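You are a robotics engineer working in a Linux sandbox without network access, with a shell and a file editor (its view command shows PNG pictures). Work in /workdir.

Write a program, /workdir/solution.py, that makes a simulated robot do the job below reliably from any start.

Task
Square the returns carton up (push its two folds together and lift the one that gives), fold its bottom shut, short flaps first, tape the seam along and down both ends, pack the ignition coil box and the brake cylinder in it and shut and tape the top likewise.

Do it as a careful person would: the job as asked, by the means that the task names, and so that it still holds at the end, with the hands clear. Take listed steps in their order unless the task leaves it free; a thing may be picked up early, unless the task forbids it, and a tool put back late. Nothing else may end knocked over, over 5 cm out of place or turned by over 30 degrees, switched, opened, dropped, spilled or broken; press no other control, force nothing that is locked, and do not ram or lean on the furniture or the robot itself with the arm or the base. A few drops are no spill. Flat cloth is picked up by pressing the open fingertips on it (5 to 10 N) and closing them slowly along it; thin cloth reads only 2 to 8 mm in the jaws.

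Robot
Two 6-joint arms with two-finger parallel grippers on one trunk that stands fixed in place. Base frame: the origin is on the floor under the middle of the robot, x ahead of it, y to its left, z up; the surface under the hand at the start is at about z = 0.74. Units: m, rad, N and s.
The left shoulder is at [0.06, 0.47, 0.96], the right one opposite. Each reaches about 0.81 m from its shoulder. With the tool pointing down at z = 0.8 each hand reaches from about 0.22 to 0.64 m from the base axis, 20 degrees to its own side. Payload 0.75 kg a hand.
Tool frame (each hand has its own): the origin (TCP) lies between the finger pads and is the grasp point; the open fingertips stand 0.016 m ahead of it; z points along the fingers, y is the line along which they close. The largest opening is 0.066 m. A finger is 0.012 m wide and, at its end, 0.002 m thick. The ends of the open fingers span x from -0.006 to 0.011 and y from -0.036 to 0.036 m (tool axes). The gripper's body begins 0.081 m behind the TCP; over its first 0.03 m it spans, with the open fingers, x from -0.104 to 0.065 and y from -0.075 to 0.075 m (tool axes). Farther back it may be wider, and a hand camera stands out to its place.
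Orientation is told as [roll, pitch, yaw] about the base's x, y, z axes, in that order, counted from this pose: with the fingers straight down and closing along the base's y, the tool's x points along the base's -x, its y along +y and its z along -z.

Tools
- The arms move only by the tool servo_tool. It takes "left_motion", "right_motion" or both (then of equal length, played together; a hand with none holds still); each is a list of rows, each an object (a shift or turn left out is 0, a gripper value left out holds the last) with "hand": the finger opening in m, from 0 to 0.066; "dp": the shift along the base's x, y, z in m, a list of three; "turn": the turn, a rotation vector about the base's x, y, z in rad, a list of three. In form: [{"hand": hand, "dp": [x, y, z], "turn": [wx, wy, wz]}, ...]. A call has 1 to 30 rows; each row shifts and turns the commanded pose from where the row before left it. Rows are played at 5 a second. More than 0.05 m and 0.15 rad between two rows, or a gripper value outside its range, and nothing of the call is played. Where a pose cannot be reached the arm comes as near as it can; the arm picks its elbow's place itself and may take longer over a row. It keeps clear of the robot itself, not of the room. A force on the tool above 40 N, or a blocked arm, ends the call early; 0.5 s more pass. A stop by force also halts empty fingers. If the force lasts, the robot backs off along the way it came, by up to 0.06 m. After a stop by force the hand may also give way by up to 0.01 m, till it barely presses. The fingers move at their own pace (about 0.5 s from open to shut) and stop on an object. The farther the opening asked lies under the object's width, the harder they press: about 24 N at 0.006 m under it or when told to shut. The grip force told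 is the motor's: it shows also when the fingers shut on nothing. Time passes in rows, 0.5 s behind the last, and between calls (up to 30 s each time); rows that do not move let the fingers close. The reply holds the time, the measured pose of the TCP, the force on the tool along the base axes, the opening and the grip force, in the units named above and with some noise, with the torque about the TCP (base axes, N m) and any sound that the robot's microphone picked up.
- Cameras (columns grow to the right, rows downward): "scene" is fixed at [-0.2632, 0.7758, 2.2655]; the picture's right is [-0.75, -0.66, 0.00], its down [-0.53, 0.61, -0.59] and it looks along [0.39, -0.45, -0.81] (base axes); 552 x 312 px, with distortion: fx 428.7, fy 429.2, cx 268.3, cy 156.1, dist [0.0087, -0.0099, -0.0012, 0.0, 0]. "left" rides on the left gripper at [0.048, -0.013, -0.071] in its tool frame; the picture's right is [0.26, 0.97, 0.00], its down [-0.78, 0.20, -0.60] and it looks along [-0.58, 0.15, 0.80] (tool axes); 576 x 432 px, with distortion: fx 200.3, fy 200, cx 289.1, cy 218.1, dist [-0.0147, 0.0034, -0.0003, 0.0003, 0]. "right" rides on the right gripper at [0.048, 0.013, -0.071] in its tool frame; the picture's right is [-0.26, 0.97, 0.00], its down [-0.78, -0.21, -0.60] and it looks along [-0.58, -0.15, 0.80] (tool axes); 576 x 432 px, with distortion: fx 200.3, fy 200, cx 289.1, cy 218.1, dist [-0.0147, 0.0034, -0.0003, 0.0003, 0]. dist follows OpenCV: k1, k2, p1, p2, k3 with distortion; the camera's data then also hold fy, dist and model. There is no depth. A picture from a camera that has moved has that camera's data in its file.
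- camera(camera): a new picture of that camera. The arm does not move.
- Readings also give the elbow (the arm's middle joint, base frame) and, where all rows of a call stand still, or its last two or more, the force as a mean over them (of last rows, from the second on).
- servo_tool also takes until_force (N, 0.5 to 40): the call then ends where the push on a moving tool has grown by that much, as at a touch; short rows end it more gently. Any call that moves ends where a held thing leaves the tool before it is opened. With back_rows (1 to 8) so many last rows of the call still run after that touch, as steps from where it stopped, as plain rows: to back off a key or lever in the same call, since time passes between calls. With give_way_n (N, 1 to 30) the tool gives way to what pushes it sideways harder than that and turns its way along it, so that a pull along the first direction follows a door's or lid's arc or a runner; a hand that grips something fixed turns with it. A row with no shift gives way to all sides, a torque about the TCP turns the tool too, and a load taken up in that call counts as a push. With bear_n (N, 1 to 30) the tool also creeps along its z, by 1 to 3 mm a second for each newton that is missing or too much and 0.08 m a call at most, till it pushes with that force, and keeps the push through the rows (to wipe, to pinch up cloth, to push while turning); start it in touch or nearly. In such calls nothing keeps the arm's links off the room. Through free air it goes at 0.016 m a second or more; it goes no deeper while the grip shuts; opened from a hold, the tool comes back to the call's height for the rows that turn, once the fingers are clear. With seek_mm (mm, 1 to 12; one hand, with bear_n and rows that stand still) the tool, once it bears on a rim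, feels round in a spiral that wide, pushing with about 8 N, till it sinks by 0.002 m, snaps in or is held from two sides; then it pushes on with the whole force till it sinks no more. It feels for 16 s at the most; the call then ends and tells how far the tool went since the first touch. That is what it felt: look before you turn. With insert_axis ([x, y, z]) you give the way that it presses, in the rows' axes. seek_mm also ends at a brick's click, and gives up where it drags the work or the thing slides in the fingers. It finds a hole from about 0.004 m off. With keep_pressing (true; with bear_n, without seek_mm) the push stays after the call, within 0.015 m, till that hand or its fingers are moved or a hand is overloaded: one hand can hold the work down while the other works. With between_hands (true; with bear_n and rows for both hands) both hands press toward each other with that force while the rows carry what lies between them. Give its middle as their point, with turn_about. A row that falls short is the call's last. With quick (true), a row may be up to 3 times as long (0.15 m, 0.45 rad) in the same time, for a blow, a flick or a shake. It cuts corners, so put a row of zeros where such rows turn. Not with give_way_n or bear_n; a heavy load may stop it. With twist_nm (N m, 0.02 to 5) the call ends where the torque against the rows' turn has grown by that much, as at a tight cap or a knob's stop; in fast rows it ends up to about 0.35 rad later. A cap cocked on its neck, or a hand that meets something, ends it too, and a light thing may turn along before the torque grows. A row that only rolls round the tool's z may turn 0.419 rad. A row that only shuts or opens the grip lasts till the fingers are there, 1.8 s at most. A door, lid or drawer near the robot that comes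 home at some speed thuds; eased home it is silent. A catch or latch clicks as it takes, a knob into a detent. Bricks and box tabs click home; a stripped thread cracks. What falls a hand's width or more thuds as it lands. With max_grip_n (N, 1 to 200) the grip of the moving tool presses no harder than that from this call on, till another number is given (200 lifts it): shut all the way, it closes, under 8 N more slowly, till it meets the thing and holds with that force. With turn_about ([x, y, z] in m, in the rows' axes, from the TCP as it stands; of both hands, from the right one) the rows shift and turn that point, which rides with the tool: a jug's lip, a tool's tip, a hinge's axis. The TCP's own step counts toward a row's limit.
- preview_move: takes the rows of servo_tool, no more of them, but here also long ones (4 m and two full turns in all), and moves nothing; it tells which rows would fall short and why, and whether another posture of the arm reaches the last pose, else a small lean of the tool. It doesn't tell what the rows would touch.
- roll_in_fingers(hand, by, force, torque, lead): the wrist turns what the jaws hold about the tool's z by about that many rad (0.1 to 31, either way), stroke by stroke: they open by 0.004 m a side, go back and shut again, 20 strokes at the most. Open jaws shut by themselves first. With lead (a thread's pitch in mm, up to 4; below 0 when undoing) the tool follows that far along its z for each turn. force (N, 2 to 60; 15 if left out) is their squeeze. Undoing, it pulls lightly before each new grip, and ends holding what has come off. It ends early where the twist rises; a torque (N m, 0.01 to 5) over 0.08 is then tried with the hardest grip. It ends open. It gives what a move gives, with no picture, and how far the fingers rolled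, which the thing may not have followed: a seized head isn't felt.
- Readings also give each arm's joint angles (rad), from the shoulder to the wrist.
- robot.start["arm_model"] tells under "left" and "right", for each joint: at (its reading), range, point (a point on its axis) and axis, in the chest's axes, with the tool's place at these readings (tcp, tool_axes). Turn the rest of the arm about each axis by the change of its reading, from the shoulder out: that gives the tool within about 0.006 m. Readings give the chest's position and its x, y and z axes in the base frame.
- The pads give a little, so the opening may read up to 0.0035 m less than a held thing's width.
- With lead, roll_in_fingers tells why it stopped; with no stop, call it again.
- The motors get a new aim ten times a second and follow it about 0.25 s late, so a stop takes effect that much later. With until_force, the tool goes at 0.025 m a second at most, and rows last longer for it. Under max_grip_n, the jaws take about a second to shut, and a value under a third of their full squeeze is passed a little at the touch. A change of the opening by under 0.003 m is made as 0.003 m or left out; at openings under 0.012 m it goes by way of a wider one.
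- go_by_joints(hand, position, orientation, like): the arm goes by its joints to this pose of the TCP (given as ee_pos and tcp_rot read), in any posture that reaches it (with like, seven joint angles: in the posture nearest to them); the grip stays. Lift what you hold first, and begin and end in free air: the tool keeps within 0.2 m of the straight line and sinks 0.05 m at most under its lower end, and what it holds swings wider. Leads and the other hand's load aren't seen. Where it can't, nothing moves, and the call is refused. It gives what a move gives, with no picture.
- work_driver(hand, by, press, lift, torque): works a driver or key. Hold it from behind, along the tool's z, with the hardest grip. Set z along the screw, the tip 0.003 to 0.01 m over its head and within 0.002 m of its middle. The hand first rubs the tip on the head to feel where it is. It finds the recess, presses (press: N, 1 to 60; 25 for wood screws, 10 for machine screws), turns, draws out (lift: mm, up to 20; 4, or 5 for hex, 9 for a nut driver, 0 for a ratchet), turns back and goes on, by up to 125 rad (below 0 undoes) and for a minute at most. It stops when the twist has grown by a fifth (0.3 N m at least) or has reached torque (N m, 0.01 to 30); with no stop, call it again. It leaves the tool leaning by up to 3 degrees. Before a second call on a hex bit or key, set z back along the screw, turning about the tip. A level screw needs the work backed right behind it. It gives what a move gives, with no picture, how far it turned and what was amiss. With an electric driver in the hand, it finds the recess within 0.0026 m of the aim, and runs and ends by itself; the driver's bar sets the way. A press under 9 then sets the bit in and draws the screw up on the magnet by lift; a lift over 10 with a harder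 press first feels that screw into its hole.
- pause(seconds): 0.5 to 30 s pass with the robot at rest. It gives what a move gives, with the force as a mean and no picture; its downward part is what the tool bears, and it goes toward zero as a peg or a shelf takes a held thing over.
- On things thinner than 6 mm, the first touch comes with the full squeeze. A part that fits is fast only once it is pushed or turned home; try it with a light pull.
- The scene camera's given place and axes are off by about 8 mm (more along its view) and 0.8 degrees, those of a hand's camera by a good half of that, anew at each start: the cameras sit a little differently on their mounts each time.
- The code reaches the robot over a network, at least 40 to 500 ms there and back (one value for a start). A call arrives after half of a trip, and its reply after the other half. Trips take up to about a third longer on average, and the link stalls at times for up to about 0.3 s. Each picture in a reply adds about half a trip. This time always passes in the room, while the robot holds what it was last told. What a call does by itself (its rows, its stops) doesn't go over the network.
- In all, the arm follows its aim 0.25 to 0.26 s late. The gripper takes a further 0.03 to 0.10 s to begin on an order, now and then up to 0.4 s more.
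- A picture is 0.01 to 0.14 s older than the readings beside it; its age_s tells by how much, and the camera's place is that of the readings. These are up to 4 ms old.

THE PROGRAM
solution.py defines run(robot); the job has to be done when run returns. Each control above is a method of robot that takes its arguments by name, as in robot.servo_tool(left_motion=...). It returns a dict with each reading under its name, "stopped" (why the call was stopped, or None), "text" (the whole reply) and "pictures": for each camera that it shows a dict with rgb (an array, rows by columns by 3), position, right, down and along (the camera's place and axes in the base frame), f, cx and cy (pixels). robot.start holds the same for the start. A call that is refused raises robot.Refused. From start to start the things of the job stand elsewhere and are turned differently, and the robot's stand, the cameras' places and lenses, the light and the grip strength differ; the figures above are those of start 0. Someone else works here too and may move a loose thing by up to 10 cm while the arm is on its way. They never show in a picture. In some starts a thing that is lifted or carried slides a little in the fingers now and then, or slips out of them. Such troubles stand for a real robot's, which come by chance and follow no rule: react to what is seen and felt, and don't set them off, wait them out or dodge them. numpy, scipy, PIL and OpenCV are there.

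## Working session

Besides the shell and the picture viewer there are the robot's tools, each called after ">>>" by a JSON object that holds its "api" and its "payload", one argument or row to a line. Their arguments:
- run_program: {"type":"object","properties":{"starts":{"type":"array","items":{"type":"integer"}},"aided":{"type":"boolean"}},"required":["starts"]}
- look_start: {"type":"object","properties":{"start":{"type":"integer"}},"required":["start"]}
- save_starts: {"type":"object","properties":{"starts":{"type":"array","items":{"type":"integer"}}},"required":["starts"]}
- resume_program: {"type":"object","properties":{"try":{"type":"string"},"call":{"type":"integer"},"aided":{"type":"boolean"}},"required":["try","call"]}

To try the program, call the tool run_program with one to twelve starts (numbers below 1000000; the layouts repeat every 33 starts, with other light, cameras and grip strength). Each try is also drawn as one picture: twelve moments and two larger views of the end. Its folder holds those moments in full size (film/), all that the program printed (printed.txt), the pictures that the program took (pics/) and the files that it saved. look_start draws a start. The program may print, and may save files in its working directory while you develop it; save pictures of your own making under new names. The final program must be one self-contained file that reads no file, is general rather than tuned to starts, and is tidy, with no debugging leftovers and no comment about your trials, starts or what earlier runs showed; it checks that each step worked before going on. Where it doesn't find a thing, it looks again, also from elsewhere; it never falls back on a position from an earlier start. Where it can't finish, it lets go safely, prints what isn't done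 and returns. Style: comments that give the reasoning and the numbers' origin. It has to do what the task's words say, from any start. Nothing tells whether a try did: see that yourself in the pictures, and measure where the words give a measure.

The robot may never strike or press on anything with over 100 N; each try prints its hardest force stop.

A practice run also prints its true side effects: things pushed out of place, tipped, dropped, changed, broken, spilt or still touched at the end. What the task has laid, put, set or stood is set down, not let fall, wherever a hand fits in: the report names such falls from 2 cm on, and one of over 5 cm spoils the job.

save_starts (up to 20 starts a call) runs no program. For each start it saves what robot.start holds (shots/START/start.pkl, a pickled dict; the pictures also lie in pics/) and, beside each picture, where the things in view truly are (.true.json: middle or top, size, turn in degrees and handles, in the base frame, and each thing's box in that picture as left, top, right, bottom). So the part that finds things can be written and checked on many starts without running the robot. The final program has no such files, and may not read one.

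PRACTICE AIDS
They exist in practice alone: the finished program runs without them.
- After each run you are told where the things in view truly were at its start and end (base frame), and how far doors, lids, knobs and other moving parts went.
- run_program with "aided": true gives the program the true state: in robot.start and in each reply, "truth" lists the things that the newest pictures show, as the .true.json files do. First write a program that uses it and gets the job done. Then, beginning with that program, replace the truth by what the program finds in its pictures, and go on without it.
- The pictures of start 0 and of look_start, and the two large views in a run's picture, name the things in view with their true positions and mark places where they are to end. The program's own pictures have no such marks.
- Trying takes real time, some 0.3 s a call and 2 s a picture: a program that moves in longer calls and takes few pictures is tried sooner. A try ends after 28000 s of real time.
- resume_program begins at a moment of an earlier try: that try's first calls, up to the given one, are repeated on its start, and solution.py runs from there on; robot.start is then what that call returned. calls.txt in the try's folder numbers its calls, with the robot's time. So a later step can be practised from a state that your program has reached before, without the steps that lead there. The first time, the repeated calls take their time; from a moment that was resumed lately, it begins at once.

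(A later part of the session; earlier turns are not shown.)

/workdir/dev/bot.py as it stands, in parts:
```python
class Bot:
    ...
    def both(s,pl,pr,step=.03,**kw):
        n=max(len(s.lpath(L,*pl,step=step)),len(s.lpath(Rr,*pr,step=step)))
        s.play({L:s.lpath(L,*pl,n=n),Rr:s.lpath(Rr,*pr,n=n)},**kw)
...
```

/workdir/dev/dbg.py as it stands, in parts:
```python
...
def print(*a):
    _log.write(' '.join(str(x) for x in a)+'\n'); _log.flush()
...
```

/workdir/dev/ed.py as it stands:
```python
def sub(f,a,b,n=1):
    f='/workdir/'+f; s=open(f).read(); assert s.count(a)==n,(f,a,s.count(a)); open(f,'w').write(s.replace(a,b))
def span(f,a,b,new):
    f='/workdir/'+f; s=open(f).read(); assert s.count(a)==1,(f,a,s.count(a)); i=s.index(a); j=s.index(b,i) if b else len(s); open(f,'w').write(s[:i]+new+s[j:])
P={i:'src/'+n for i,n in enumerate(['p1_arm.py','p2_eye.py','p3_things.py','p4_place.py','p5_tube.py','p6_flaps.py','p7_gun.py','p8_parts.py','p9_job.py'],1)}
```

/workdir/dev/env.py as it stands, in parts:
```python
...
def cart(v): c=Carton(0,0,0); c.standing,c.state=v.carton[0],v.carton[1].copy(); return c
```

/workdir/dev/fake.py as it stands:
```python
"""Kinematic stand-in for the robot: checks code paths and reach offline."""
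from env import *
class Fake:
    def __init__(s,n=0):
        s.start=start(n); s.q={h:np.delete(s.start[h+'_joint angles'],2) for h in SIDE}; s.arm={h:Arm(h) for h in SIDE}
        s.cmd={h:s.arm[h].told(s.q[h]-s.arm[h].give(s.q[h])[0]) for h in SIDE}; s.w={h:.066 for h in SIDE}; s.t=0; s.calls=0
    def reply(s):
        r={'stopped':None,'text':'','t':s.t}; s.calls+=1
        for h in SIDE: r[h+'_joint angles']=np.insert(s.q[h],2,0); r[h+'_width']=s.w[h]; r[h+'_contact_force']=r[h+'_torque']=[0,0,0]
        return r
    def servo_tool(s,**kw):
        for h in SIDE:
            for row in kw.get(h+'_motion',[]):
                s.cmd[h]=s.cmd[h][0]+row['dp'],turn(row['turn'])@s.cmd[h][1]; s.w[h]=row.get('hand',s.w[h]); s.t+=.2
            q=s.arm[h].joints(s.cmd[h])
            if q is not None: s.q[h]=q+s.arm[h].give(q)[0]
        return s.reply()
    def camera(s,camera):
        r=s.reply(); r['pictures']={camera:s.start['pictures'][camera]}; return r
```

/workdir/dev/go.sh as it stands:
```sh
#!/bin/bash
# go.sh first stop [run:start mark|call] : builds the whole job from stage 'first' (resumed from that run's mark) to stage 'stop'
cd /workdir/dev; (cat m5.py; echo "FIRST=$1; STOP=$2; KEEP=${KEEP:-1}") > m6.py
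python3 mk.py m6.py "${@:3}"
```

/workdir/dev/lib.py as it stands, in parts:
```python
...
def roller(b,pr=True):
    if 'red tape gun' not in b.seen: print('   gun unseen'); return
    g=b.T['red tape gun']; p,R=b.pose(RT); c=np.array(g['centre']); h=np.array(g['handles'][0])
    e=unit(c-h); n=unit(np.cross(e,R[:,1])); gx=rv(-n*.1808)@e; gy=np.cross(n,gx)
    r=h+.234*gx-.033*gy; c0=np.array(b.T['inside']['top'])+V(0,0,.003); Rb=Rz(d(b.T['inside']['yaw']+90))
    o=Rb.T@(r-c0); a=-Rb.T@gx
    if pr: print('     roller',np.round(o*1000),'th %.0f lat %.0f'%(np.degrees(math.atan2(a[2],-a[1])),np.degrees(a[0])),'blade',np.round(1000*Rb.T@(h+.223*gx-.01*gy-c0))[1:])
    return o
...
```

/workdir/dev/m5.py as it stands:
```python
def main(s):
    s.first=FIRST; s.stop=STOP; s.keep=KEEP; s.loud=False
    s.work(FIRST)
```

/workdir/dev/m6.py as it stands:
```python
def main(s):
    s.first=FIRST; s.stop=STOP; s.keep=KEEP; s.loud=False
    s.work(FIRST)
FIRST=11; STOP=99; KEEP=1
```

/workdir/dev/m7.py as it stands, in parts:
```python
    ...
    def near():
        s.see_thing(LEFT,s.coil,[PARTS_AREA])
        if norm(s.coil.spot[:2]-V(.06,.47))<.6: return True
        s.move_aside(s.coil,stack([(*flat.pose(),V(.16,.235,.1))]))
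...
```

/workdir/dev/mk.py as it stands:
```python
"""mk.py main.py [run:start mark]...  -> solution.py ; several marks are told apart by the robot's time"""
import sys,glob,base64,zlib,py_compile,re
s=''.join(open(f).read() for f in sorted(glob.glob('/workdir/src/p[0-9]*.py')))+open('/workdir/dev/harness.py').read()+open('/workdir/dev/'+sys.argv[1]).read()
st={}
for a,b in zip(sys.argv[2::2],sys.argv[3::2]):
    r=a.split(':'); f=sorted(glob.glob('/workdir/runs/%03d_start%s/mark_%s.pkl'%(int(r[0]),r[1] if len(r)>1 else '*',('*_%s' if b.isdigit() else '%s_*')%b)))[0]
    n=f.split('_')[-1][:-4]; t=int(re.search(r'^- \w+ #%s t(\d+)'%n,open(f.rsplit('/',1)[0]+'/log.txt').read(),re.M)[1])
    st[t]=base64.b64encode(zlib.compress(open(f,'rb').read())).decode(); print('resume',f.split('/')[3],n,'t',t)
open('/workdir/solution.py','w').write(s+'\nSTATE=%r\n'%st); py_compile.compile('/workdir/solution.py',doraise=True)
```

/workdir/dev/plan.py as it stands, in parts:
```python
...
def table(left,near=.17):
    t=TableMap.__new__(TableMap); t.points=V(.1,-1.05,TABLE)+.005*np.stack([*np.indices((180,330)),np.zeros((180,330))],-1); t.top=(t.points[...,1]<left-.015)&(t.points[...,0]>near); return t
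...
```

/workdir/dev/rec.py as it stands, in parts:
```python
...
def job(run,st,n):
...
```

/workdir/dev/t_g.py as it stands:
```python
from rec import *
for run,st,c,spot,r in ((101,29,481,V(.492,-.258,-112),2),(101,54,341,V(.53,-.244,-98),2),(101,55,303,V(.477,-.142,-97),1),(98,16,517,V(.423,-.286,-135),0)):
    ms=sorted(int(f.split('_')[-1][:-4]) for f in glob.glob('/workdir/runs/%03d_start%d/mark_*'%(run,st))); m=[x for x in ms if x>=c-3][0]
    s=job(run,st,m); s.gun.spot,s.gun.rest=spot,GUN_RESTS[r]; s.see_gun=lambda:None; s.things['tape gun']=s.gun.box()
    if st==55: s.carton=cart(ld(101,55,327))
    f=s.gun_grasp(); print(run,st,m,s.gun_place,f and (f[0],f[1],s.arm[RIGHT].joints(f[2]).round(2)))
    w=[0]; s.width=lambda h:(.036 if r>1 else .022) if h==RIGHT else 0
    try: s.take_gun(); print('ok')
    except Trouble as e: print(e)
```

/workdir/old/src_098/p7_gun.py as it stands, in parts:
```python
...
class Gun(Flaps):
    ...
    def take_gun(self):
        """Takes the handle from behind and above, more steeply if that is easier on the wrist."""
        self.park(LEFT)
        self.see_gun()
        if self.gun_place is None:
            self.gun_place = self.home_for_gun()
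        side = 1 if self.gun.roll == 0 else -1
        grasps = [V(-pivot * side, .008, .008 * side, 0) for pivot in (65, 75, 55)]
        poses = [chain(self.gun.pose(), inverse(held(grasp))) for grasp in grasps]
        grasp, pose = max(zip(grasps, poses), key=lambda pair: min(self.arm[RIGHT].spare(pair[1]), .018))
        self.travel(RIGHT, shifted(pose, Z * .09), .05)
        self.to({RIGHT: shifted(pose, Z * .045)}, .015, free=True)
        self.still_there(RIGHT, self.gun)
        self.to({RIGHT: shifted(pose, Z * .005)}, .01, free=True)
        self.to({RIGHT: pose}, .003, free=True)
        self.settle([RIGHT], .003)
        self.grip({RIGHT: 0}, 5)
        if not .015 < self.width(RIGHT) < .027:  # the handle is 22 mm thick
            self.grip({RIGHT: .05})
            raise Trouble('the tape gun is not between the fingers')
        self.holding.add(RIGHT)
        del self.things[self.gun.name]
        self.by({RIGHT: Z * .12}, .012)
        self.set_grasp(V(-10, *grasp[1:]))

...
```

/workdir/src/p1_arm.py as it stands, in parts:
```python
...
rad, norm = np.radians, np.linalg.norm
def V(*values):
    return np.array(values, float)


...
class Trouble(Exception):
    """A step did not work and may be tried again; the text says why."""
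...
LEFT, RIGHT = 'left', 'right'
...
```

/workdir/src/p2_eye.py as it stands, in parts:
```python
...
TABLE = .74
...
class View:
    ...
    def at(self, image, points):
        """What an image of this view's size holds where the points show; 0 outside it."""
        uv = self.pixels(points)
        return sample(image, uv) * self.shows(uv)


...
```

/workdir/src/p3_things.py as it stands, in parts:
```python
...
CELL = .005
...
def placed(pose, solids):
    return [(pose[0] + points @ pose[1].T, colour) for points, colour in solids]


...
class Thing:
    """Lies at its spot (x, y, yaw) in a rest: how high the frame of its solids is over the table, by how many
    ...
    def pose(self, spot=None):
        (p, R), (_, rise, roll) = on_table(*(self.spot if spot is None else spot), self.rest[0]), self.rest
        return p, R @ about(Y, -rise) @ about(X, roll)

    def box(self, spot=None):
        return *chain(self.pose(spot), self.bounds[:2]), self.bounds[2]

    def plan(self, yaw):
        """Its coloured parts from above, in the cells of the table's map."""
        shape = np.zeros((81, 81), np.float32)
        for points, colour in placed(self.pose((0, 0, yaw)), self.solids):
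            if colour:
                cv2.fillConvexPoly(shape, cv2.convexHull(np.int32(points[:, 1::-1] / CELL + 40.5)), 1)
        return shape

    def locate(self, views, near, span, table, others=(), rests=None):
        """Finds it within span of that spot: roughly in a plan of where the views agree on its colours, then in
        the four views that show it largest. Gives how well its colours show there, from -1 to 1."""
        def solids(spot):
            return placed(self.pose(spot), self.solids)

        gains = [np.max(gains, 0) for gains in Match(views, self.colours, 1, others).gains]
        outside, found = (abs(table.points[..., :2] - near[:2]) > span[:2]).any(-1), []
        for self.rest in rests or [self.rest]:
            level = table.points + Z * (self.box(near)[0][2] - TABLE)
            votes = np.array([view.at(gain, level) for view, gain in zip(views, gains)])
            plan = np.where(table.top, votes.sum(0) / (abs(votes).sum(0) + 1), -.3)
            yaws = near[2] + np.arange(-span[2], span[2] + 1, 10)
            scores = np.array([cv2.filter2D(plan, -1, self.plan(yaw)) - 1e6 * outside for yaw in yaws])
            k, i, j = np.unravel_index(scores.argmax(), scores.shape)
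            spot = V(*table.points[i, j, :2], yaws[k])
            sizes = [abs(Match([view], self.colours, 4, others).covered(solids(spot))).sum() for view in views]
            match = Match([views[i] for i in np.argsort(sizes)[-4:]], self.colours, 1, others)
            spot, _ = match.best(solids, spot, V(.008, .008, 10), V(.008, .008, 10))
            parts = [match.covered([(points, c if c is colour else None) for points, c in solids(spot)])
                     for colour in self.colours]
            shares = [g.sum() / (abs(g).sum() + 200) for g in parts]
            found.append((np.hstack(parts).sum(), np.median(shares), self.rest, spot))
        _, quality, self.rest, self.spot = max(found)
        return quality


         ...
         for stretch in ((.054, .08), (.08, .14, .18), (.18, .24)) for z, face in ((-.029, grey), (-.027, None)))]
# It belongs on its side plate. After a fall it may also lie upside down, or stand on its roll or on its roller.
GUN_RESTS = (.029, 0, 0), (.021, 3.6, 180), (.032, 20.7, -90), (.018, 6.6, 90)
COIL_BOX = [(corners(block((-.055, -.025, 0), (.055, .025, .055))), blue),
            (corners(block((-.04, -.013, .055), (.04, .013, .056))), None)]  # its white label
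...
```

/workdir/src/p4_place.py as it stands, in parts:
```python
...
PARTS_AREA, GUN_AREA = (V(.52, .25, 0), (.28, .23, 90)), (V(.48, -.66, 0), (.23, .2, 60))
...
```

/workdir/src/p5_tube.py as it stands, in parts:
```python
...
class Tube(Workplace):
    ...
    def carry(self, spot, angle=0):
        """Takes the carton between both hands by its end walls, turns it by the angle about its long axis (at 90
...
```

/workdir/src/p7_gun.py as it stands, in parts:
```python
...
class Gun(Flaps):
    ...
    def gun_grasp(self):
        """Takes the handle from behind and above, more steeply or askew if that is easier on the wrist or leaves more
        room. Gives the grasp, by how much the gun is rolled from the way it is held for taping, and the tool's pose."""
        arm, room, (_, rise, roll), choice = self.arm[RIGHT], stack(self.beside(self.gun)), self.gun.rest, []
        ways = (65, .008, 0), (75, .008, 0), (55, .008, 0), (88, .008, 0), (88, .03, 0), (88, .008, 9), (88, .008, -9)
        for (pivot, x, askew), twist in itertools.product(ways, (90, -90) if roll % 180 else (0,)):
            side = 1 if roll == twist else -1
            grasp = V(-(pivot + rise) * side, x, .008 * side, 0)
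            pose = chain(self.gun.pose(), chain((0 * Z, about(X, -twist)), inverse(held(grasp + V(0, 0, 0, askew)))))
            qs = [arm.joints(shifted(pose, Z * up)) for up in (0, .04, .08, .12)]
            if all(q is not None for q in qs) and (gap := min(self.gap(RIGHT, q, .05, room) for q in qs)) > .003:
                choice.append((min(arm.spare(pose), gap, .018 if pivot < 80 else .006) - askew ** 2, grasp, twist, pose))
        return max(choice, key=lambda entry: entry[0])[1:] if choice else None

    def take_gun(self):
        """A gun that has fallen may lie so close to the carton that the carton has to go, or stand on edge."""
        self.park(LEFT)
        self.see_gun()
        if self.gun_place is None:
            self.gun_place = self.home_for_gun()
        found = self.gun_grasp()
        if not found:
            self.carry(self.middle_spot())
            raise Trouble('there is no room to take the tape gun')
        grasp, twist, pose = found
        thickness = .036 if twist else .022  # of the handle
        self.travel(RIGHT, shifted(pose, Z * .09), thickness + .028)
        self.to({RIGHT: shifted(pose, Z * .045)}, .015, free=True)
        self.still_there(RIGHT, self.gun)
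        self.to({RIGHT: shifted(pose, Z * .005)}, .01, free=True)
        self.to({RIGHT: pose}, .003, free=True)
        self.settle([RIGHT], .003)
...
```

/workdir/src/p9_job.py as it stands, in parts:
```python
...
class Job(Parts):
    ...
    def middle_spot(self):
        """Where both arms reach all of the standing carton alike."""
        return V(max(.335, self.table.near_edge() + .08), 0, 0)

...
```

```bash
cd /workdir; for d in $(ls -d runs/* | tail -2); do echo == $d; cut -c1-170 $d/log.txt | grep -v model | head -40; done
```

```text
== runs/102_start55
===== 11 putting the tape gun back
  see_carton 0.93 117 [108]
  find tape gun [  0.4216  -0.8159 -21.4587] 180 -0.89
  find tape gun [  0.4527  -0.8112 -22.1073] 180 -0.91
  find tape gun [ 0.3803 -0.3989 54.1209] 0 -0.02
  find tape gun [  0.2325  -0.7887 -23.7479] 90 -0.55
  find tape gun [ 0.533  -0.9297 27.02  ] 90 -0.21
  find tape gun [  0.472   -0.1411 -96.0274] 180 0.57
  find tape gun [  0.4748  -0.1422 -97.0452] 180 0.92
  find tape gun [  0.4751  -0.1426 -97.2171] 180 0.91
!! TROUBLE return_gun there is no room to take the tape gun
- return_gun #360 t789
  find tape gun [  0.4755  -0.1419 -97.07  ] 180 0.88
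  find tape gun [  0.4758  -0.1413 -96.985 ] 180 0.89
  still there tape gun 0.93 7326
  NOTE #388 ['stopped in row 30 (right hand): the held thing left the tool'] w 0,0
!! TROUBLE return_gun a move was cut short (stopped in row 30 (right hand): the held thing left the tool; the commanded pose is now the measured one)
- return_gun #394 t872
  see_carton 0.83 142 [112]
  find tape gun [  0.6192  -0.1933 -49.2073] 0 0.0
  find tape gun [   0.3993   -0.0195 -145.7241] 180 0.0
  find tape gun [   0.6941   -0.8332 -127.1462] 180 -0.38
  find tape gun [  0.6154  -0.6665 -34.0802] 90 -0.49
  find tape gun [   0.7434   -0.8156 -168.0211] 180 0.23
  find tape gun [  0.5426  -0.7207 -77.2444] 180 -0.68
  find tape gun [  0.6413  -0.7292 -47.877 ] 180 0.3
  find tape gun [  0.6413  -0.7292 -47.877 ] 180 0.3
  find tape gun [  0.4949  -0.6415 -25.3716] 90 0.32
  find tape gun [  0.4704  -0.8955 -15.8525] 180 -0.3
  find tape gun [   0.7466   -0.8541 -187.2627] 180 -0.67
  find tape gun [   0.6674   -0.8779 -142.5392] 180 -0.85
!! TROUBLE return_gun the tape gun is not found
- return_gun #453 t1011
  see_carton 0.85 144 [119]
  find tape gun [  0.6477  -0.6447 -53.117 ] 90 -0.23
  find tape gun [ 0.5102 -0.7845 33.0586] 0 -0.3
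  find tape gun [   0.779    -0.8117 -186.1138] 180 0.19
  find tape gun [   0.5702   -0.7276 -102.5817] 180 -0.19
  find tape gun [  0.64    -0.7348 -49.0658] 180 0.33
  find tape gun [  0.64    -0.7348 -49.0658] 180 0.33
== runs/103_start54
===== 11 putting the tape gun back
  see_carton 0.79 114 [84]
  find tape gun [ 0.4843 -0.9997  8.4457] 90 -0.5
  find tape gun [ 0.4377 -0.9178 -1.8192] 180 -0.86
  find tape gun [   0.5603   -1.0924 -197.2779] -90 -0.25
  find tape gun [ 0.3251 -1.0638  6.6539] 90 -0.66
  find tape gun [  0.5324  -0.2542 -96.522 ] 90 0.23
  find tape gun [  0.5291  -0.2491 -96.6976] -90 0.73
  find tape gun [  0.5324  -0.2456 -98.0479] -90 0.78
  find tape gun [  0.5322  -0.2466 -97.8179] -90 0.77
  still there tape gun 0.91 4113
!! TROUBLE return_gun the tape gun stood on edge
- return_gun #404 t950
  find tape gun [  0.5616  -0.6691 -19.7142] 0 0.83
  find tape gun [  0.5624  -0.6688 -19.7584] 0 0.85
  still there tape gun 0.88 3608
- return_gun #436 t1032
  find tape gun [  0.5683  -0.6771 -32.8011] 0 0.83
===== 12 end
```

```bash
cd /workdir; ls -d runs/* | tail -3; grep -E "^#(36[0-9]|37[0-9]|38[0-9]|39[0-4]) " runs/102_start55/loud.txt | grep -v look | cut -c1-190; tail -12 runs/102_start55/log.txt | cut -c1-150
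```

```text
runs/101_start59
runs/102_start55
runs/103_start54
#360 park>travel R(350,-420,1091) e0,0,1 F1,0,-4 w0 c(336,-1,876) y1.2 W88.7 b:l93,r96,f53,b53 t:l0,r0
#369 take_gun>travel R(473,-171,862) e1,0,1 F-8,-6,1 w50 c(336,-1,876) y1.2 W88.7 b:l93,r96,f53,b53 t:r0,f1,b0
#370 return_gun>take_gun R(471,-170,815) e-1,1,-1 F-1,-1,2 w50 r(339,-123,876) W88.7 b:l93,r96,f53,b53 t:l0,r0,f1,b0
#372 return_gun>take_gun R(472,-170,775) e0,0,-1 F0,-1,3 w50 c(336,-1,876) y1.2 W88.7 b:l93,r96,f53,b53 t:l0,r0,b0
#373 return_gun>take_gun R(472,-170,771) e0,0,0 F-1,0,3 w50 c(336,-1,876) y1.2 W88.7 b:l93,r96,f53,b53 t:l0,r0,b0
#374 return_gun>take_gun R(472,-170,770) e-1,1,-1 F2,2,6 w22 c(336,-1,876) y1.2 W88.7 b:l93,r96,f53,b53 t:l0,r0,b0
#375 return_gun>take_gun R(471,-170,888) e-2,1,-3 F3,1,-8 w22 p54.7 s-0.3 tip 30,3,7 w21.7 roller 149,-348,-160 th146
#376 take_gun>lift_out R(473,-170,1022) e0,1,2 F-9,-7,-8 w22 p42.9 s0.2 tip 29,4,7 w21.7 roller 155,-316,-65 th132
#377 take_gun>lift_out R(473,-170,1023) e1,0,3 F-5,-4,-6 w22 p26.6 s0.1 tip 28,3,6 w21.9 roller 162,-268,-101 th116
#378 take_gun>lift_out R(473,-170,1022) e1,1,2 F-6,-4,-6 w22 p26.5 s0.1 tip 29,3,6 w21.7 roller 162,-268,-101 th116
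#379 lift_out>travel R(451,-602,1062) e1,-2,2 F10,-3,-1 w22 p26.4 s0.3 tip 32,-1,3 w21.7 roller 26,-633,-60 th90
#380 return_gun>tilt_gun R(501,-578,1060) e1,2,0 F11,-2,-2 w22 p26.0 s-0.3 tip 30,0,3 w21.7 roller 147,-611,-83 th90
#381 return_gun>tilt_gun R(502,-578,1060) e2,2,0 F9,-1,-2 w22 p26.2 s0.2 tip 30,0,4 w21.9 roller 147,-609,-83 th89
#382 return_gun>tilt_gun R(501,-580,1117) e1,0,-1 F9,-3,-1 w22 p32.0 s-0.0 tip 28,-1,4 w21.9 roller 230,-612,-19 th90
#383 return_gun>tilt_gun R(501,-579,1117) e1,1,-1 F7,-2,-4 w22 p32.5 s-0.0 tip 28,0,4 w21.9 roller 228,-612,-19 th90
#384 return_gun>tilt_gun R(501,-579,1117) e1,1,-1 F7,-2,-2 w22 p32.5 s-0.0 tip 28,0,4 w21.7 roller 228,-612,-19 th90
#385 gun_aside>travel R(451,-549,1146) e1,1,-4 F2,-2,-8 w22 p32.6 s-0.3 tip 28,0,5 w21.7 roller 143,-585,4 th91
#386 put_gun_back>hang_gun R(399,-609,1083) e-1,1,3 F-7,3,-8 w22 p29.9 s-0.4 tip 32,-1,3 w21.9 roller -96,-641,14 th90
#387 return_gun>put_gun_back R(635,-675,1019) e-1,0,4 F1,0,-1 w22 p26.6 s-0.2 tip 27,-1,4 w21.7 roller 408,-707,-99 th90
#388 return_gun>put_gun_back R(496,-679,884) e0,0,0 F-1,0,2 w0 p18.5 s-21.9 tip 20,-10,-42 w0.0 roller 301,-781,-197 th115
#389 retreat>retreat L(349,420,1097) e0,0,0 F2,0,-1 w0 l(334,121,876) W88.7 b:l93,f53,b53 t:l0
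#390 retreat>retreat R(499,-681,891) e3,-2,7 F0,0,-4 w0 p19.9 s-21.4 tip 16,-14,-37 w0.0 roller 301,-781,-198 th115
#391 retreat>retreat L(348,420,1232) e0,0,5 F-6,1,-7 w0 b: t:
#392 retreat>retreat R(475,-681,1010) e2,-2,6 F1,0,-5 w0 b: t:
#393 park>travel L(349,420,1093) e-1,0,3 F6,-2,3 w0 l(334,121,876) W88.7 b:l93,f53,b53 t:l0
#394 park>travel R(351,-420,1094) e1,0,4 F1,0,-5 w0 c(336,-1,876) y1.2 W88.7 b:l93,r96,f53,b53 t:l0,r0
  find tape gun [  0.6477  -0.6447 -53.117 ] 90 -0.23
  find tape gun [ 0.5102 -0.7845 33.0586] 0 -0.3
  find tape gun [   0.779    -0.8117 -186.1138] 180 0.19
  find tape gun [   0.5702   -0.7276 -102.5817] 180 -0.19
  find tape gun [  0.64    -0.7348 -49.0658] 180 0.33
  find tape gun [  0.64    -0.7348 -49.0658] 180 0.33
  find tape gun [  0.4949  -0.6394 -26.2516] 90 0.18
  find tape gun [  0.4896  -0.643  -23.5354] 90 -0.13
  find tape gun [   0.707    -0.8644 -123.7845] 180 -0.0
  find tape gun [   0.6523   -0.9051 -152.7961] 180 -0.88
!! TROUBLE return_gun the tape gun is not found
===== 12 end
```

View /workdir/runs/102_start55/film.png

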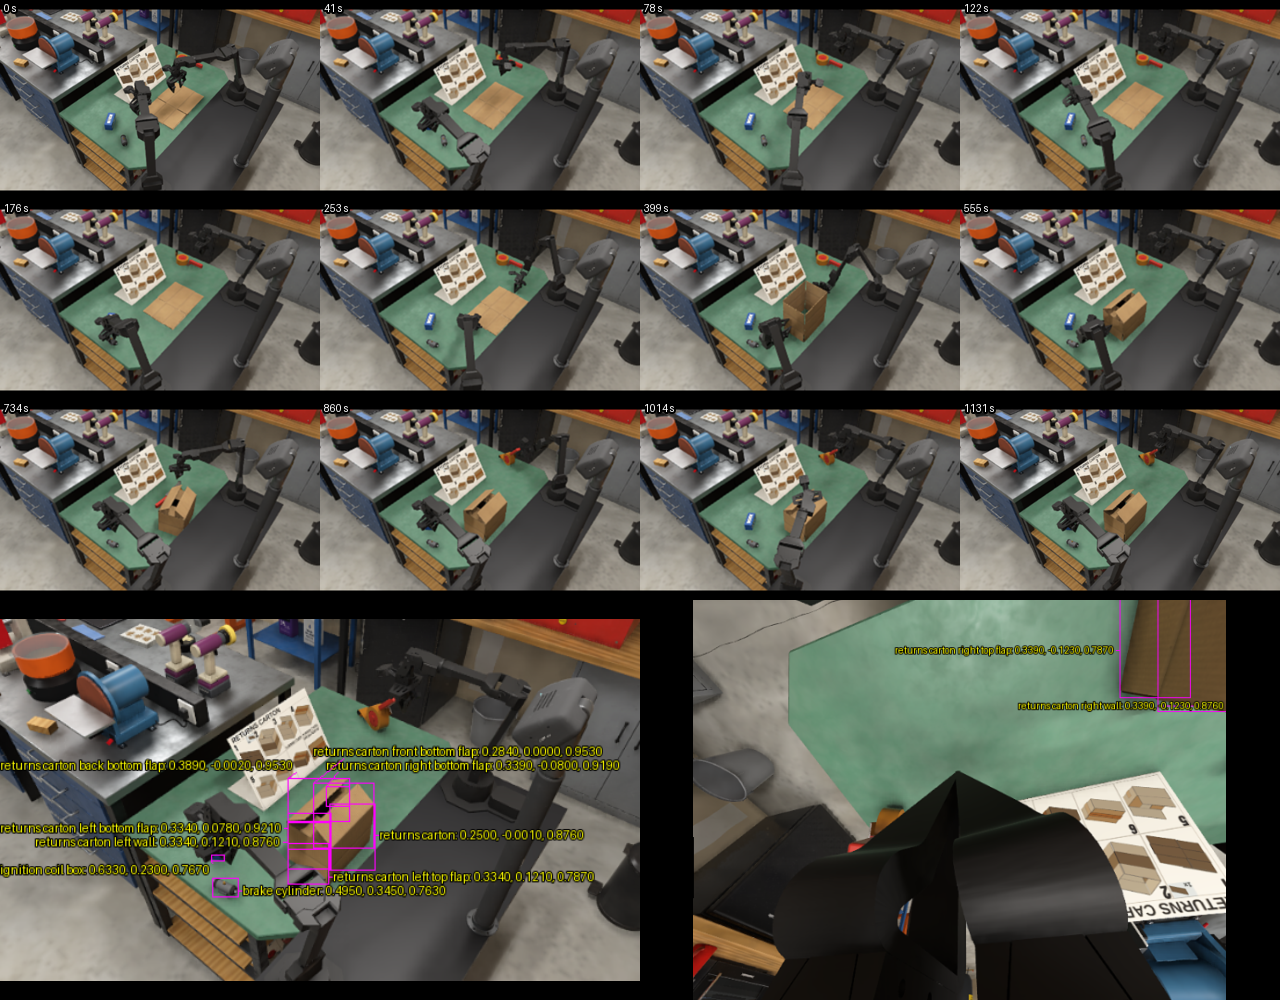

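```bash
cd /workdir/dev
python3 - <<'EOF'
from rec import *
ns=[n for n in lst(102,55,'find') if n>394]; T=[ld(102,55,n).T.get('red tape gun') for n in ns[:8]]; g=[t for t in T if t][0]; print(g)
d=V(*g['centre'])-g['handles'][0]; print(np.degrees(math.atan2(d[2],norm(d[:2])))+10.36, np.degrees(math.atan2(d[1],d[0])))
EOF
```

```text
{'name': 'red tape gun', 'centre': [0.585, -0.682, 0.827], 'size': [0.307, 0.125, 0.058], 'yaw': -23.0, 'tilt': 90, 'foot_top_z': [0.671, 0.983], 'handles': [[0.539, -0.663, 0.908]]}
-48.07185855900313 -22.442753365294397
```

```bash
cd /workdir/dev && python3 - <<'EOF'
from ed import *
sub(P[3],"or stand on its roll or on its roller.","or stand on its roll, its roller or both.")
sub(P[3],"(.018, 6.6, 90)\n","(.018, 6.6, 90), (.168, -48, -90)\n")
sub(P[7],"ways = (65, .008, 0), (75, .008, 0), (55, .008, 0), (88, .008, 0), (88, .03, 0), (88, .008, 9), (88, .008, -9)","ways = (65, 0), (75, 0), (55, 0), (88, 0), (88, 9), (88, -9)")
sub(P[7],"for (pivot, x, askew), twist","for (pivot, askew), twist")
sub(P[7],"* side, x, .008 * side, 0)","* side, .008, .008 * side, 0)")
sub(P[7],"            self.carry(self.middle_spot())\n            raise Trouble('there is no room","            self.carry(self.middle_spot() + .08 * Y)\n            raise Trouble('there is no room")
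EOF
cat > t_h.py <<'EOF'
from rec import *
s=job(102,55,394); ns=[n for n in lst(102,55,'find') if n>394][:20]; s.things.pop('tape gun',None)
vs=[ld(102,55,n) for n in ns]; s.carton=cart(vs[0])
for i,area in ((0,(V(.476,-.141,-97),(.1,.1,30))),(4,GUN_AREA),(8,(V(.5,-.4,0),(.3,.45,180))),(12,(V(.539,-.663,-22),(.1,.1,30)))):
  for k in (2,4):
    q=s.locate(s.gun,vs[i:i+k],*area,rests=GUN_RESTS); print(ns[i],k,s.gun.spot,s.gun.rest,round(q,2))
s.gun.spot,s.gun.rest=V(.539,-.663,-22),GUN_RESTS[4]; s.see_gun=lambda:None; s.things['tape gun']=s.gun.box()
f=s.gun_grasp(); print(f[:2],f[2][1][:,2]); s.width=lambda h:.036 if h==RIGHT else 0
try: s.take_gun(); print('ok')
except Trouble as e: print(e)
EOF
python3 t_h.py; python3 t_g.py
```

```text
402 2 [   0.3745   -0.0631 -156.4451] (0.168, -48, -90) 0.0
402 4 [   0.4048   -0.0274 -149.1385] (0.021, 3.6, 180) 0.0
410 2 [   0.6941   -0.8332 -127.1462] (0.021, 3.6, 180) -0.38
410 4 [  0.2347  -0.6977 -96.8612] (0.168, -48, -90) -0.28
418 2 [   0.7434   -0.8156 -168.0211] (0.021, 3.6, 180) 0.23
418 4 [  0.5426  -0.7207 -77.2444] (0.021, 3.6, 180) -0.68
426 2 [  0.7052  -0.6964 -82.2708] (0.021, 3.6, 180) 0.19
426 4 [  0.7052  -0.6964 -82.2708] (0.021, 3.6, 180) 0.19
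(array([-17.   ,   0.008,   0.008,   0.   ]), -90) [ 0.3918 -0.1583 -0.9063]
the tape gun stood on edge
101 29 481 [ 0.5185 -0.6896  5.9725] (array([75.7  ,  0.008, -0.008,  0.   ]), 90, array([ 0.6 ,  1.04,  0.91, -0.35,  1.71, -0.57]))
the tape gun stood on edge
101 54 341 [  0.5633  -0.6736 -32.6789] (array([85.7  ,  0.008, -0.008,  0.   ]), 90, array([ 0.55,  1.03,  0.89, -0.27,  1.52, -0.82]))
the tape gun stood on edge
101 55 303 [ 0.5187 -0.6759  0.272 ] (array([78.6  ,  0.008, -0.008,  0.   ]), 0, array([ 0.73,  1.  ,  0.95, -0.19,  1.37, -0.78]))
ok
98 16 517 [ 0.4165 -0.6904 14.4568] None
there is no room to take the tape gun
```

```bash
cd /workdir/dev && python3 - <<'EOF'
from ed import *
span(P[3],"    def plan(self, yaw):","            k, i, j = np.unravel",'''    def plan(self, yaw):
        """Which of its coloured solids is uppermost in each cell of the table's map round it, counted from 1."""
        shape, solids = np.zeros((81, 81), np.uint8), placed(self.pose((0, 0, yaw)), self.solids)
        for i, (points, colour) in sorted(enumerate(solids, 1), key=lambda entry: entry[1][0][:, 2].mean()):
            if colour:
                cv2.fillConvexPoly(shape, cv2.convexHull(np.int32(points[:, 1::-1] / CELL + 40.5)), i)
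        return shape

    def locate(self, views, near, span, table, others=(), rests=None):
        """Finds it within span of that spot: roughly in plans of where the views agree on each solid's colour at
        its height, then in the four views that show it largest. Gives how well its colours show, from -1 to 1."""
        def solids(spot):
            return placed(self.pose(spot), self.solids)

        gains = {colour: [view.gains(colour, 1, others) for view in views] for colour in self.colours}
        outside, found = (abs(table.points[..., :2] - near[:2]) > span[:2]).any(-1), []
        for self.rest in rests or [self.rest]:
            yaws = near[2] + np.arange(-span[2], span[2] + 1, 10)
            shapes, scores = [self.plan(yaw) for yaw in yaws], -1e6 * outside
            for i, (points, colour) in enumerate(solids(near), 1):
                if (shapes[0] == i).any():
                    level = table.points + Z * (points[:, 2].mean() - TABLE)
                    votes = np.array([view.at(gain, level) for view, gain in zip(views, gains[colour])])
                    plan = np.where(table.top, votes.sum(0) / (abs(votes).sum(0) + 1), -.3)
                    scores = scores + [cv2.filter2D(plan, -1, np.float32(shape == i)) for shape in shapes]
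''')
EOF
python3 t_h.py | head -8; sed -i 's/tilt0 rest0//' t_j.py; python3 t_j.py | sed -E 's/ +/ /g; s/\| [0-9]+_[0-9]+/|/g; s/tilt0 rest0//g' | tail -8
```

```text
402 2 [  0.197   -0.0284 -99.0325] (0.018, 6.6, 90) 0.0
402 4 [   0.389    -0.0072 -141.0133] (0.021, 3.6, 180) 0.0
410 2 [  0.5378  -0.6642 -22.907 ] (0.168, -48, -90) 0.69
410 4 [  0.5384  -0.6643 -22.6094] (0.168, -48, -90) 0.63
418 2 [  0.5408  -0.6649 -24.0033] (0.168, -48, -90) 0.78
418 4 [  0.5432  -0.6662 -23.7658] (0.168, -48, -90) 0.73
426 2 [  0.5424  -0.6636 -26.5513] (0.168, -48, -90) 0.77
426 4 [  0.5424  -0.6636 -26.5513] (0.168, -48, -90) 0.77
101_59 #318  q0.82 e[-7 -1 0] ghost -0.30 | #430  q0.75 e[-7 -4 0] ghost -0.55 | #502  q0.82 e[-6 -2 0] ghost -0.15 | #897  q0.84 e[-6 -2 0] ghost -0.49
101_29 #290  q0.75 e[ 0 -5 0] ghost 0.00 | #423  q0.72 e[ 0 -6 0] ghost 0.00 | #485 tilt90 rest2 q0.41 e[-2 -9 1] ghost 0.00 | #489 tilt90 rest2 q0.79 e[-4 0 1] ghost 0.00
101_54 #300  q0.84 e[-3 -4 0] ghost 0.00 | #351 tilt90 rest2 q0.28 e[-36 3 10] ghost -0.62 | #357 tilt90 rest4 q0.00 e[ 12 -67 -10] ghost 0.00 | #365 tilt90 rest2 q0.76 e[ 1 -5 1] ghost -0.00
101_55 #281  q0.84 e[-3 -1 0] ghost -0.38 | #327 tilt176 rest1 q0.47 e[-1 3 0] ghost 0.00 | #331 tilt176 rest1 q0.31 e[-6 0 1] ghost -0.03 | #350 tilt176 rest1 q0.49 e[-3 1 1] ghost 0.00
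96_19 #315  q0.83 e[ 7 -1 1] ghost 0.00 | #715  q0.83 e[ 7 -1 1] ghost 0.00 | #801 tilt176 rest1 q0.89 e[ 9 -1 1] ghost -0.90 | #805 tilt176 rest1 q0.84 e[8 1 1] ghost 0.00
98_16 #436  q0.82 e[-9 -2 0] ghost 0.00 | #521  q0.41 e[-6 -2 0] ghost -0.04 | #527  q0.43 e[-7 -5 0] ghost 0.00 | #533  q0.65 e[-4 -4 -1] ghost 0.00
98_18 #289  q0.86 e[3 0 0] ghost 0.00 | #634  q0.88 e[3 0 0] ghost 0.00 | #735  q0.77 e[4 1 0] ghost 0.00
97_8 #296  q0.64 e[10 6 1] ghost 0.00 | #327  q0.88 e[11 4 1] ghost -0.82 | #661  q0.60 e[10 5 1] ghost 0.00 | #746  q0.91 e[10 2 1] ghost 0.00
```

```bash
cd /workdir/dev && cat > t_k.py <<'EOF'
import os; os.environ['Q']='1'
from rec import *
for run,st in [(101,s) for s in (28,5,25,44,59,27,31,32,49)]:
    ms=sorted(int(f.split('_')[-1][:-4]) for f in glob.glob('/workdir/runs/%03d_start%d/mark_*'%(run,st))); s=job(run,st,ms[-1])
    ns=lst(run,st,'find'); vs=[ld(run,st,n) for n in ns]; out=[]
    k=[i for i in range(len(ns)-1) if vs[i].hand=='left' and vs[i+1].hand=='left' and ns[i+1]-ns[i]<=3]
    for i in k[:1]+k[-4:]:
        v=vs[i]
        for part in (s.coil,s.brake):
            if part.name in v.things or part.name not in v.T: continue
            t=v.T[part.name]; s.things=dict(v.things); s.carton=cart(v)
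            q=s.locate(part,vs[i:i+2],*PARTS_AREA); e=(part.spot-V(*t['centre'][:2],t['yaw']))*V(1e3,1e3,1); e[2]=(e[2]+90)%180-90
            out.append('%s%d t%d q%.2f %s'%(part.name[0],ns[i],t['tilt'],q,e.round().astype(int)))
    print(st,' | '.join(out))
EOF
python3 t_k.py | sed -E 's/ +/ /g'; for s in 28 49 59 5; do echo == $s; grep -E "TROUBLE|plan |NOTE|still there [ib]" ../runs/101_start$s/log.txt | cut -c1-165 | head -14; done
```

```text
28 i70 t0 q0.71 [-2 2 0] | b153 t0 q0.85 [ 0 -1 0] | b182 t0 q0.85 [-1 2 0] | b692 t0 q0.86 [-2 2 0] | i738 t0 q0.65 [-3 4 0]
5 i70 t0 q0.77 [-1 0 -1] | b97 t0 q0.80 [-1 2 1] | b448 t0 q0.80 [-1 2 0] | b482 t0 q0.83 [-1 2 0] | i531 t0 q0.66 [-1 2 -1]
25 i68 t0 q0.64 [ 2 -5 0] | b73 t0 q0.82 [ 2 -5 -1] | b102 t0 q0.78 [ 2 -4 0] | b466 t0 q0.79 [ 2 -4 -1] | i517 t0 q0.64 [ 2 -4 -1]
44 i68 t0 q0.75 [ 0 -5 -1] | b99 t0 q0.77 [ 2 -3 1] | b480 t0 q0.78 [ 2 -3 -1] | i528 t0 q0.73 [ 0 -4 -1] | i563 t0 q0.65 [ 2 -3 -1]
59 i68 t0 q0.77 [-4 1 0] | b643 t0 q0.80 [-4 0 -1] | b682 t0 q0.81 [-4 -1 0] | i729 t0 q0.76 [-4 0 -1] | i774 t0 q0.77 [-4 0 -1]
27 i69 t0 q0.61 [2 7 1] | b74 t0 q0.76 [3 5 1] | b425 t0 q0.77 [3 5 0] | i472 t0 q0.61 [2 7 1] | i495 t0 q0.64 [-1 6 0]
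31 i69 t0 q0.72 [ 4 -4 0] | i515 t0 q0.75 [ 3 -3 -1] | i548 t0 q0.76 [ 9 -6 7] | i567 t0 q0.74 [ 3 -3 0] | i586 t0 q0.74 [ 3 -3 0]
32 i67 t0 q0.80 [-2 -4 0] | b97 t0 q0.79 [ -5 -15 4] | b439 t0 q0.92 [-4 -9 -1] | b458 t0 q0.00 [-395 61 -4] | b477 t0 q0.00 [-390 -19 -74]
49 i97 t0 q0.77 [-1 -9 0] | b128 t0 q0.87 [ 1 -7 -1] | b145 t0 q0.86 [ 2 -7 0] | b163 t0 q0.87 [ 2 -7 0] | b191 t0 q0.85 [ 2 -9 0]
== 28
  plan brake cylinder [  0.3806   0.2163 -76.1955] [ 0.5   0.22 90.  ] 0.0092 [-0.26 -0.33 -0.91] [1.13 1.07]
  still there brake cylinder 0.85 948
  NOTE #84 ['stopped in row 3 (left hand): the held thing left the tool'] w 0,0
!! TROUBLE clear_table a move was cut short (stopped in row 3 (left hand): the held thing left the tool; the commanded pose is now the measured one)
  plan brake cylinder [  0.3824   0.2155 -77.0738] [ 0.5   0.22 90.  ] 0.0092 [-0.26 -0.33 -0.91] [1.13 1.07]
  still there brake cylinder 0.82 934
!! TROUBLE clear_table the brake cylinder is not between the fingers
  plan brake cylinder [  0.3247   0.1841 -76.0559] [ 0.5   0.22 90.  ] 0.0092 [-0.26 -0.33 -0.91] [1.08 1.07]
  still there brake cylinder 0.89 934
  NOTE #126 ['stopped in row 3 (left hand): the held thing left the tool'] w 0,0
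!! TROUBLE clear_table a move was cut short (stopped in row 3 (left hand): the held thing left the tool; the commanded pose is now the measured one)
  plan brake cylinder [  0.3272   0.1809 -76.7692] [ 0.5   0.22 90.  ] 0.0092 [-0.26 -0.33 -0.91] [1.09 1.07]
  still there brake cylinder 0.83 991
  NOTE #145 ['stopped in row 4 (left hand): the held thing left the tool'] w 0,0
== 49
  NOTE #23 ["right hand out of reach, approached as far as the arm can: row 11 (row 11: the arm would meet the robot's body; short by 0.006 m and 0.017 rad)"]
!! TROUBLE get_bearings a move was cut short (out of reach)
  plan ignition coil box [  0.5496   0.1565 -18.6137] [ 0.54  0.26 90.  ] 0.0175 [ 0.26  0.   -0.97] [1.3  1.29]
  still there ignition coil box 0.95 2128
  plan brake cylinder [ 0.4378  0.2825 59.869 ] [0.66 0.28 0.  ] -0.0051 [ 0.26 -0.33 -0.91] [0.9  1.39]
  still there brake cylinder 0.82 1025
  NOTE #137 ['stopped in row 3 (left hand): the held thing left the tool'] w 0,0
!! TROUBLE clear_table a move was cut short (stopped in row 3 (left hand): the held thing left the tool; the commanded pose is now the measured one)
  plan brake cylinder [ 0.4418  0.279  61.0368] [0.66 0.28 0.  ] -0.0051 [ 0.26 -0.33 -0.91] [0.91 1.39]
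  still there brake cylinder 0.83 1027
!! TROUBLE clear_table the brake cylinder is not between the fingers
  plan brake cylinder [ 0.4487  0.2764 66.3296] [0.66 0.28 0.  ] -0.0051 [ 0.26 -0.33 -0.91] [0.94 1.39]
  still there brake cylinder 0.85 1021
!! TROUBLE square_up the right hand cannot reach [0.35 0.08 0.88]
== 59
  plan ignition coil box [0.3859 0.2644 0.8691] [ 0.5   0.22 90.  ] 0.0167 [-0.26  0.   -0.97] [1.01 1.17]
  still there ignition coil box 0.87 1458
  NOTE #79 ['stopped in row 6 (left hand): the held thing left the tool'] w 22,0
!! TROUBLE clear_table a move was cut short (stopped in row 6 (left hand): the held thing left the tool; the commanded pose is now the measured one)
  plan ignition coil box [0.3941 0.26   0.0195] [ 0.5   0.22 90.  ] 0.0167 [-0.26  0.   -0.97] [1.03 1.17]
  still there ignition coil box 0.88 1431
  NOTE #327 ['stopped in row 7 (right hand): the held thing left the tool'] w 0,0
!! TROUBLE lay_strip a move was cut short (stopped in row 7 (right hand): the held thing left the tool; the commanded pose is now the measured one)
  NOTE #488 ['stopped in row 8 (right hand): the held thing left the tool'] w 0,0
!! TROUBLE lay_strip a move was cut short (stopped in row 8 (right hand): the held thing left the tool; the commanded pose is now the measured one)
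  plan brake cylinder [ 0.5825  0.1555 89.9759] None
  plan brake cylinder [ 0.5825  0.1555 89.9759] [0.36 0.24 0.  ] -0.0131 [-0.5   0.   -0.87] [1.39 1.07]
  still there brake cylinder 0.8 763
  plan brake cylinder [0.3643 0.236  0.6538] [ 0.3291 -0.0403 -1.3426] 0.0037 [ 0.   -0.17 -0.98] [0.89 1.34]
== 5
  plan brake cylinder [  0.2955   0.0893 -82.3664] [0.66 0.24 0.  ] -0.0029 [ 0.5  -0.3  -0.81] [0.99 1.35]
  still there brake cylinder 0.76 886
  plan brake cylinder [  0.6597   0.2396 -10.567 ] None
  plan brake cylinder [  0.6597   0.2396 -10.567 ] [0.4  0.24 0.  ] 0.0085 [ 0.5  -0.   -0.87] [1.38 0.85]
  still there brake cylinder 0.79 730
!! TROUBLE pack the brake cylinder is not between the fingers
  plan brake cylinder [ 0.5962  0.2491 -2.266 ] [ 0.3583 -0.04   -1.0937] 0.0012 [ 0.26 -0.17 -0.95] [1.29 1.32]
  still there brake cylinder 0.82 849
  plan ignition coil box [  0.5524   0.1536 -76.6728] [ 0.358   0.0139 -0.6104] 0.0046 [ 0.26  0.   -0.97] [1.34 1.26]
  still there ignition coil box 0.82 1848
```

```bash
cd /workdir/runs; grep -E "move_part|set_down" 101_start28/loud.txt | grep -E "^#(8[0-9]|10[0-9]|12[2-6]|14[1-5]|16[0-9]) " | sed -E 's/ i\([^)]*\)y-?[0-9]+//; s/clear_table>//; s/move_aside>//' | cut -c1-100 | grep -v travel | head -40; echo; grep -E "move_part" 101_start5/loud.txt | grep -E "^#(45[5-9]|46[0-9]) " | sed -E 's/ i\([^)]*\)y-?[0-9]+//' | cut -c1-110;  grep -n "def tip_at" -A4 ../src/*.py
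```

```text
#80 move_part L(386,213,777) e0,-1,1 F2,0,2 w50 b(382,217,763)y104
#81 move_part L(384,213,772) e-2,0,-1 F-1,1,2 w50 b(382,217,763)y104
#82 move_part L(386,215,771) e-1,2,-2 F-1,1,6 w36 b(379,216,763)y104
#83 move_part L(386,215,771) e-1,2,-2 F0,0,5 w36 b(379,216,763)y104
#84 move_part L(398,210,805) e0,0,0 F0,1,-1 w0 b(383,215,763)y103
#100 move_part L(387,211,775) e-2,-1,-1 F2,0,2 w50 b(327,185,763)y104
#101 move_part L(385,212,772) e-3,-1,-1 F-3,2,3 w50 b(327,185,763)y104
#102 move_part L(387,211,771) e-1,-1,-1 F2,0,1 w0 b(327,185,763)y104
#103 move_part L(387,211,771) e-1,-1,-2 F1,0,1 w0 b(327,185,763)y104
#104 move_part L(386,212,772) e-2,-1,-1 F-1,0,2 w49 b(327,185,763)y104
#105 move_part L(409,204,861) e2,0,3 F0,0,-5 w49 b(327,185,763)y104
#122 move_part L(327,179,778) e-4,-2,2 F0,-1,2 w50 b(327,185,763)y104
#123 move_part L(327,181,775) e-4,0,2 F-5,4,6 w49 b(327,185,763)y104
#124 move_part L(330,184,772) e0,3,-1 F-6,7,6 w35 b(324,184,764)y104
#125 move_part L(330,184,772) e0,3,-1 F-6,6,5 w35 b(325,184,764)y104
#126 move_part L(343,176,808) e0,0,0 F2,-1,1 w0 b(328,182,763)y103
#141 move_part L(333,179,779) e0,1,3 F1,0,3 w50 b(328,182,763)y103
#142 move_part L(331,180,771) e-3,1,-1 F-2,2,2 w50 b(328,182,763)y103
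#143 move_part L(332,179,773) e-1,1,0 F-3,3,6 w35 b(326,182,764)y103
#144 move_part L(332,179,773) e-1,1,0 F-3,4,6 w35 b(326,182,764)y103
#145 move_part L(345,173,811) e0,0,0 F2,-2,0 w0 b(328,178,763)y101
#160 move_part L(332,174,773) e-1,0,0 F1,-2,2 w50 b(328,178,763)y101
#161 move_part L(331,175,772) e-2,1,-1 F0,1,6 w30 b(328,178,763)y100
#162 move_part L(331,175,772) e-2,1,-1 F0,0,6 w30 b(328,178,763)y101
#163 move_part L(353,165,858) e1,1,0 F2,-1,-9 w30 b(348,167,848)y100
#165 move_part>set_down L(489,226,795) e-2,-1,2 F-6,3,0 w30 b(497,225,787)y-90
#166 move_part>set_down L(495,223,787) e0,-1,0 F-5,2,0 w30 b(502,222,779)y-90
#167 set_down>settle L(496,223,787) e1,-1,0 F-2,0,-1 w30 b(503,221,780)y-90
#168 set_down>settle L(496,224,787) e1,-1,0 F-5,3,-2 w30 b(503,222,779)y-90
#169 set_down>settle L(497,223,788) e2,-1,1 F-3,1,0 w30 b(503,222,779)y-90

#455 move_part>settle L(628,248,856) e0,2,2 F6,-2,-2 w50 b(661,238,763)y-10
#456 move_part>settle L(627,248,855) e0,3,1 F-2,0,-2 w50 b(661,238,763)y-10
#457 move_part>settle L(627,246,857) e0,1,3 F-3,2,-3 w50 b(661,238,763)y-10
#458 move_part>settle L(627,247,857) e0,1,3 F-3,2,-1 w50 b(661,238,763)y-10
#459 move_aside>move_part L(652,238,767) e0,-3,-7 F-8,4,2 w50 b(599,245,763)y-9
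#460 move_aside>move_part L(654,239,768) e2,-3,-3 F2,-1,2 w50 b(599,245,763)y-9
#461 move_aside>move_part L(652,242,765) e0,1,-6 F5,-1,-2 w0 b(597,247,763)y-2
#462 move_aside>move_part L(651,242,764) e0,1,-7 F6,-2,-1 w0 b(597,247,763)y-2
#463 move_aside>move_part L(652,242,764) e0,1,-7 F1,0,0 w50 b(597,247,763)y-2
#464 move_aside>move_part L(627,246,855) e0,1,1 F10,-4,-2 w50 b(597,247,763)y-2
../src/p5_tube.py:5:def tip_at(origin, point, R):
../src/p5_tube.py-6-    """The tool's pose with the end of its fingers at this point and these axes, both told in a thing's frame."""
../src/p5_tube.py-7-    p, F = origin
../src/p5_tube.py-8-    return backed((p + F @ point, F @ R), TIP)
../src/p5_tube.py-9-
```

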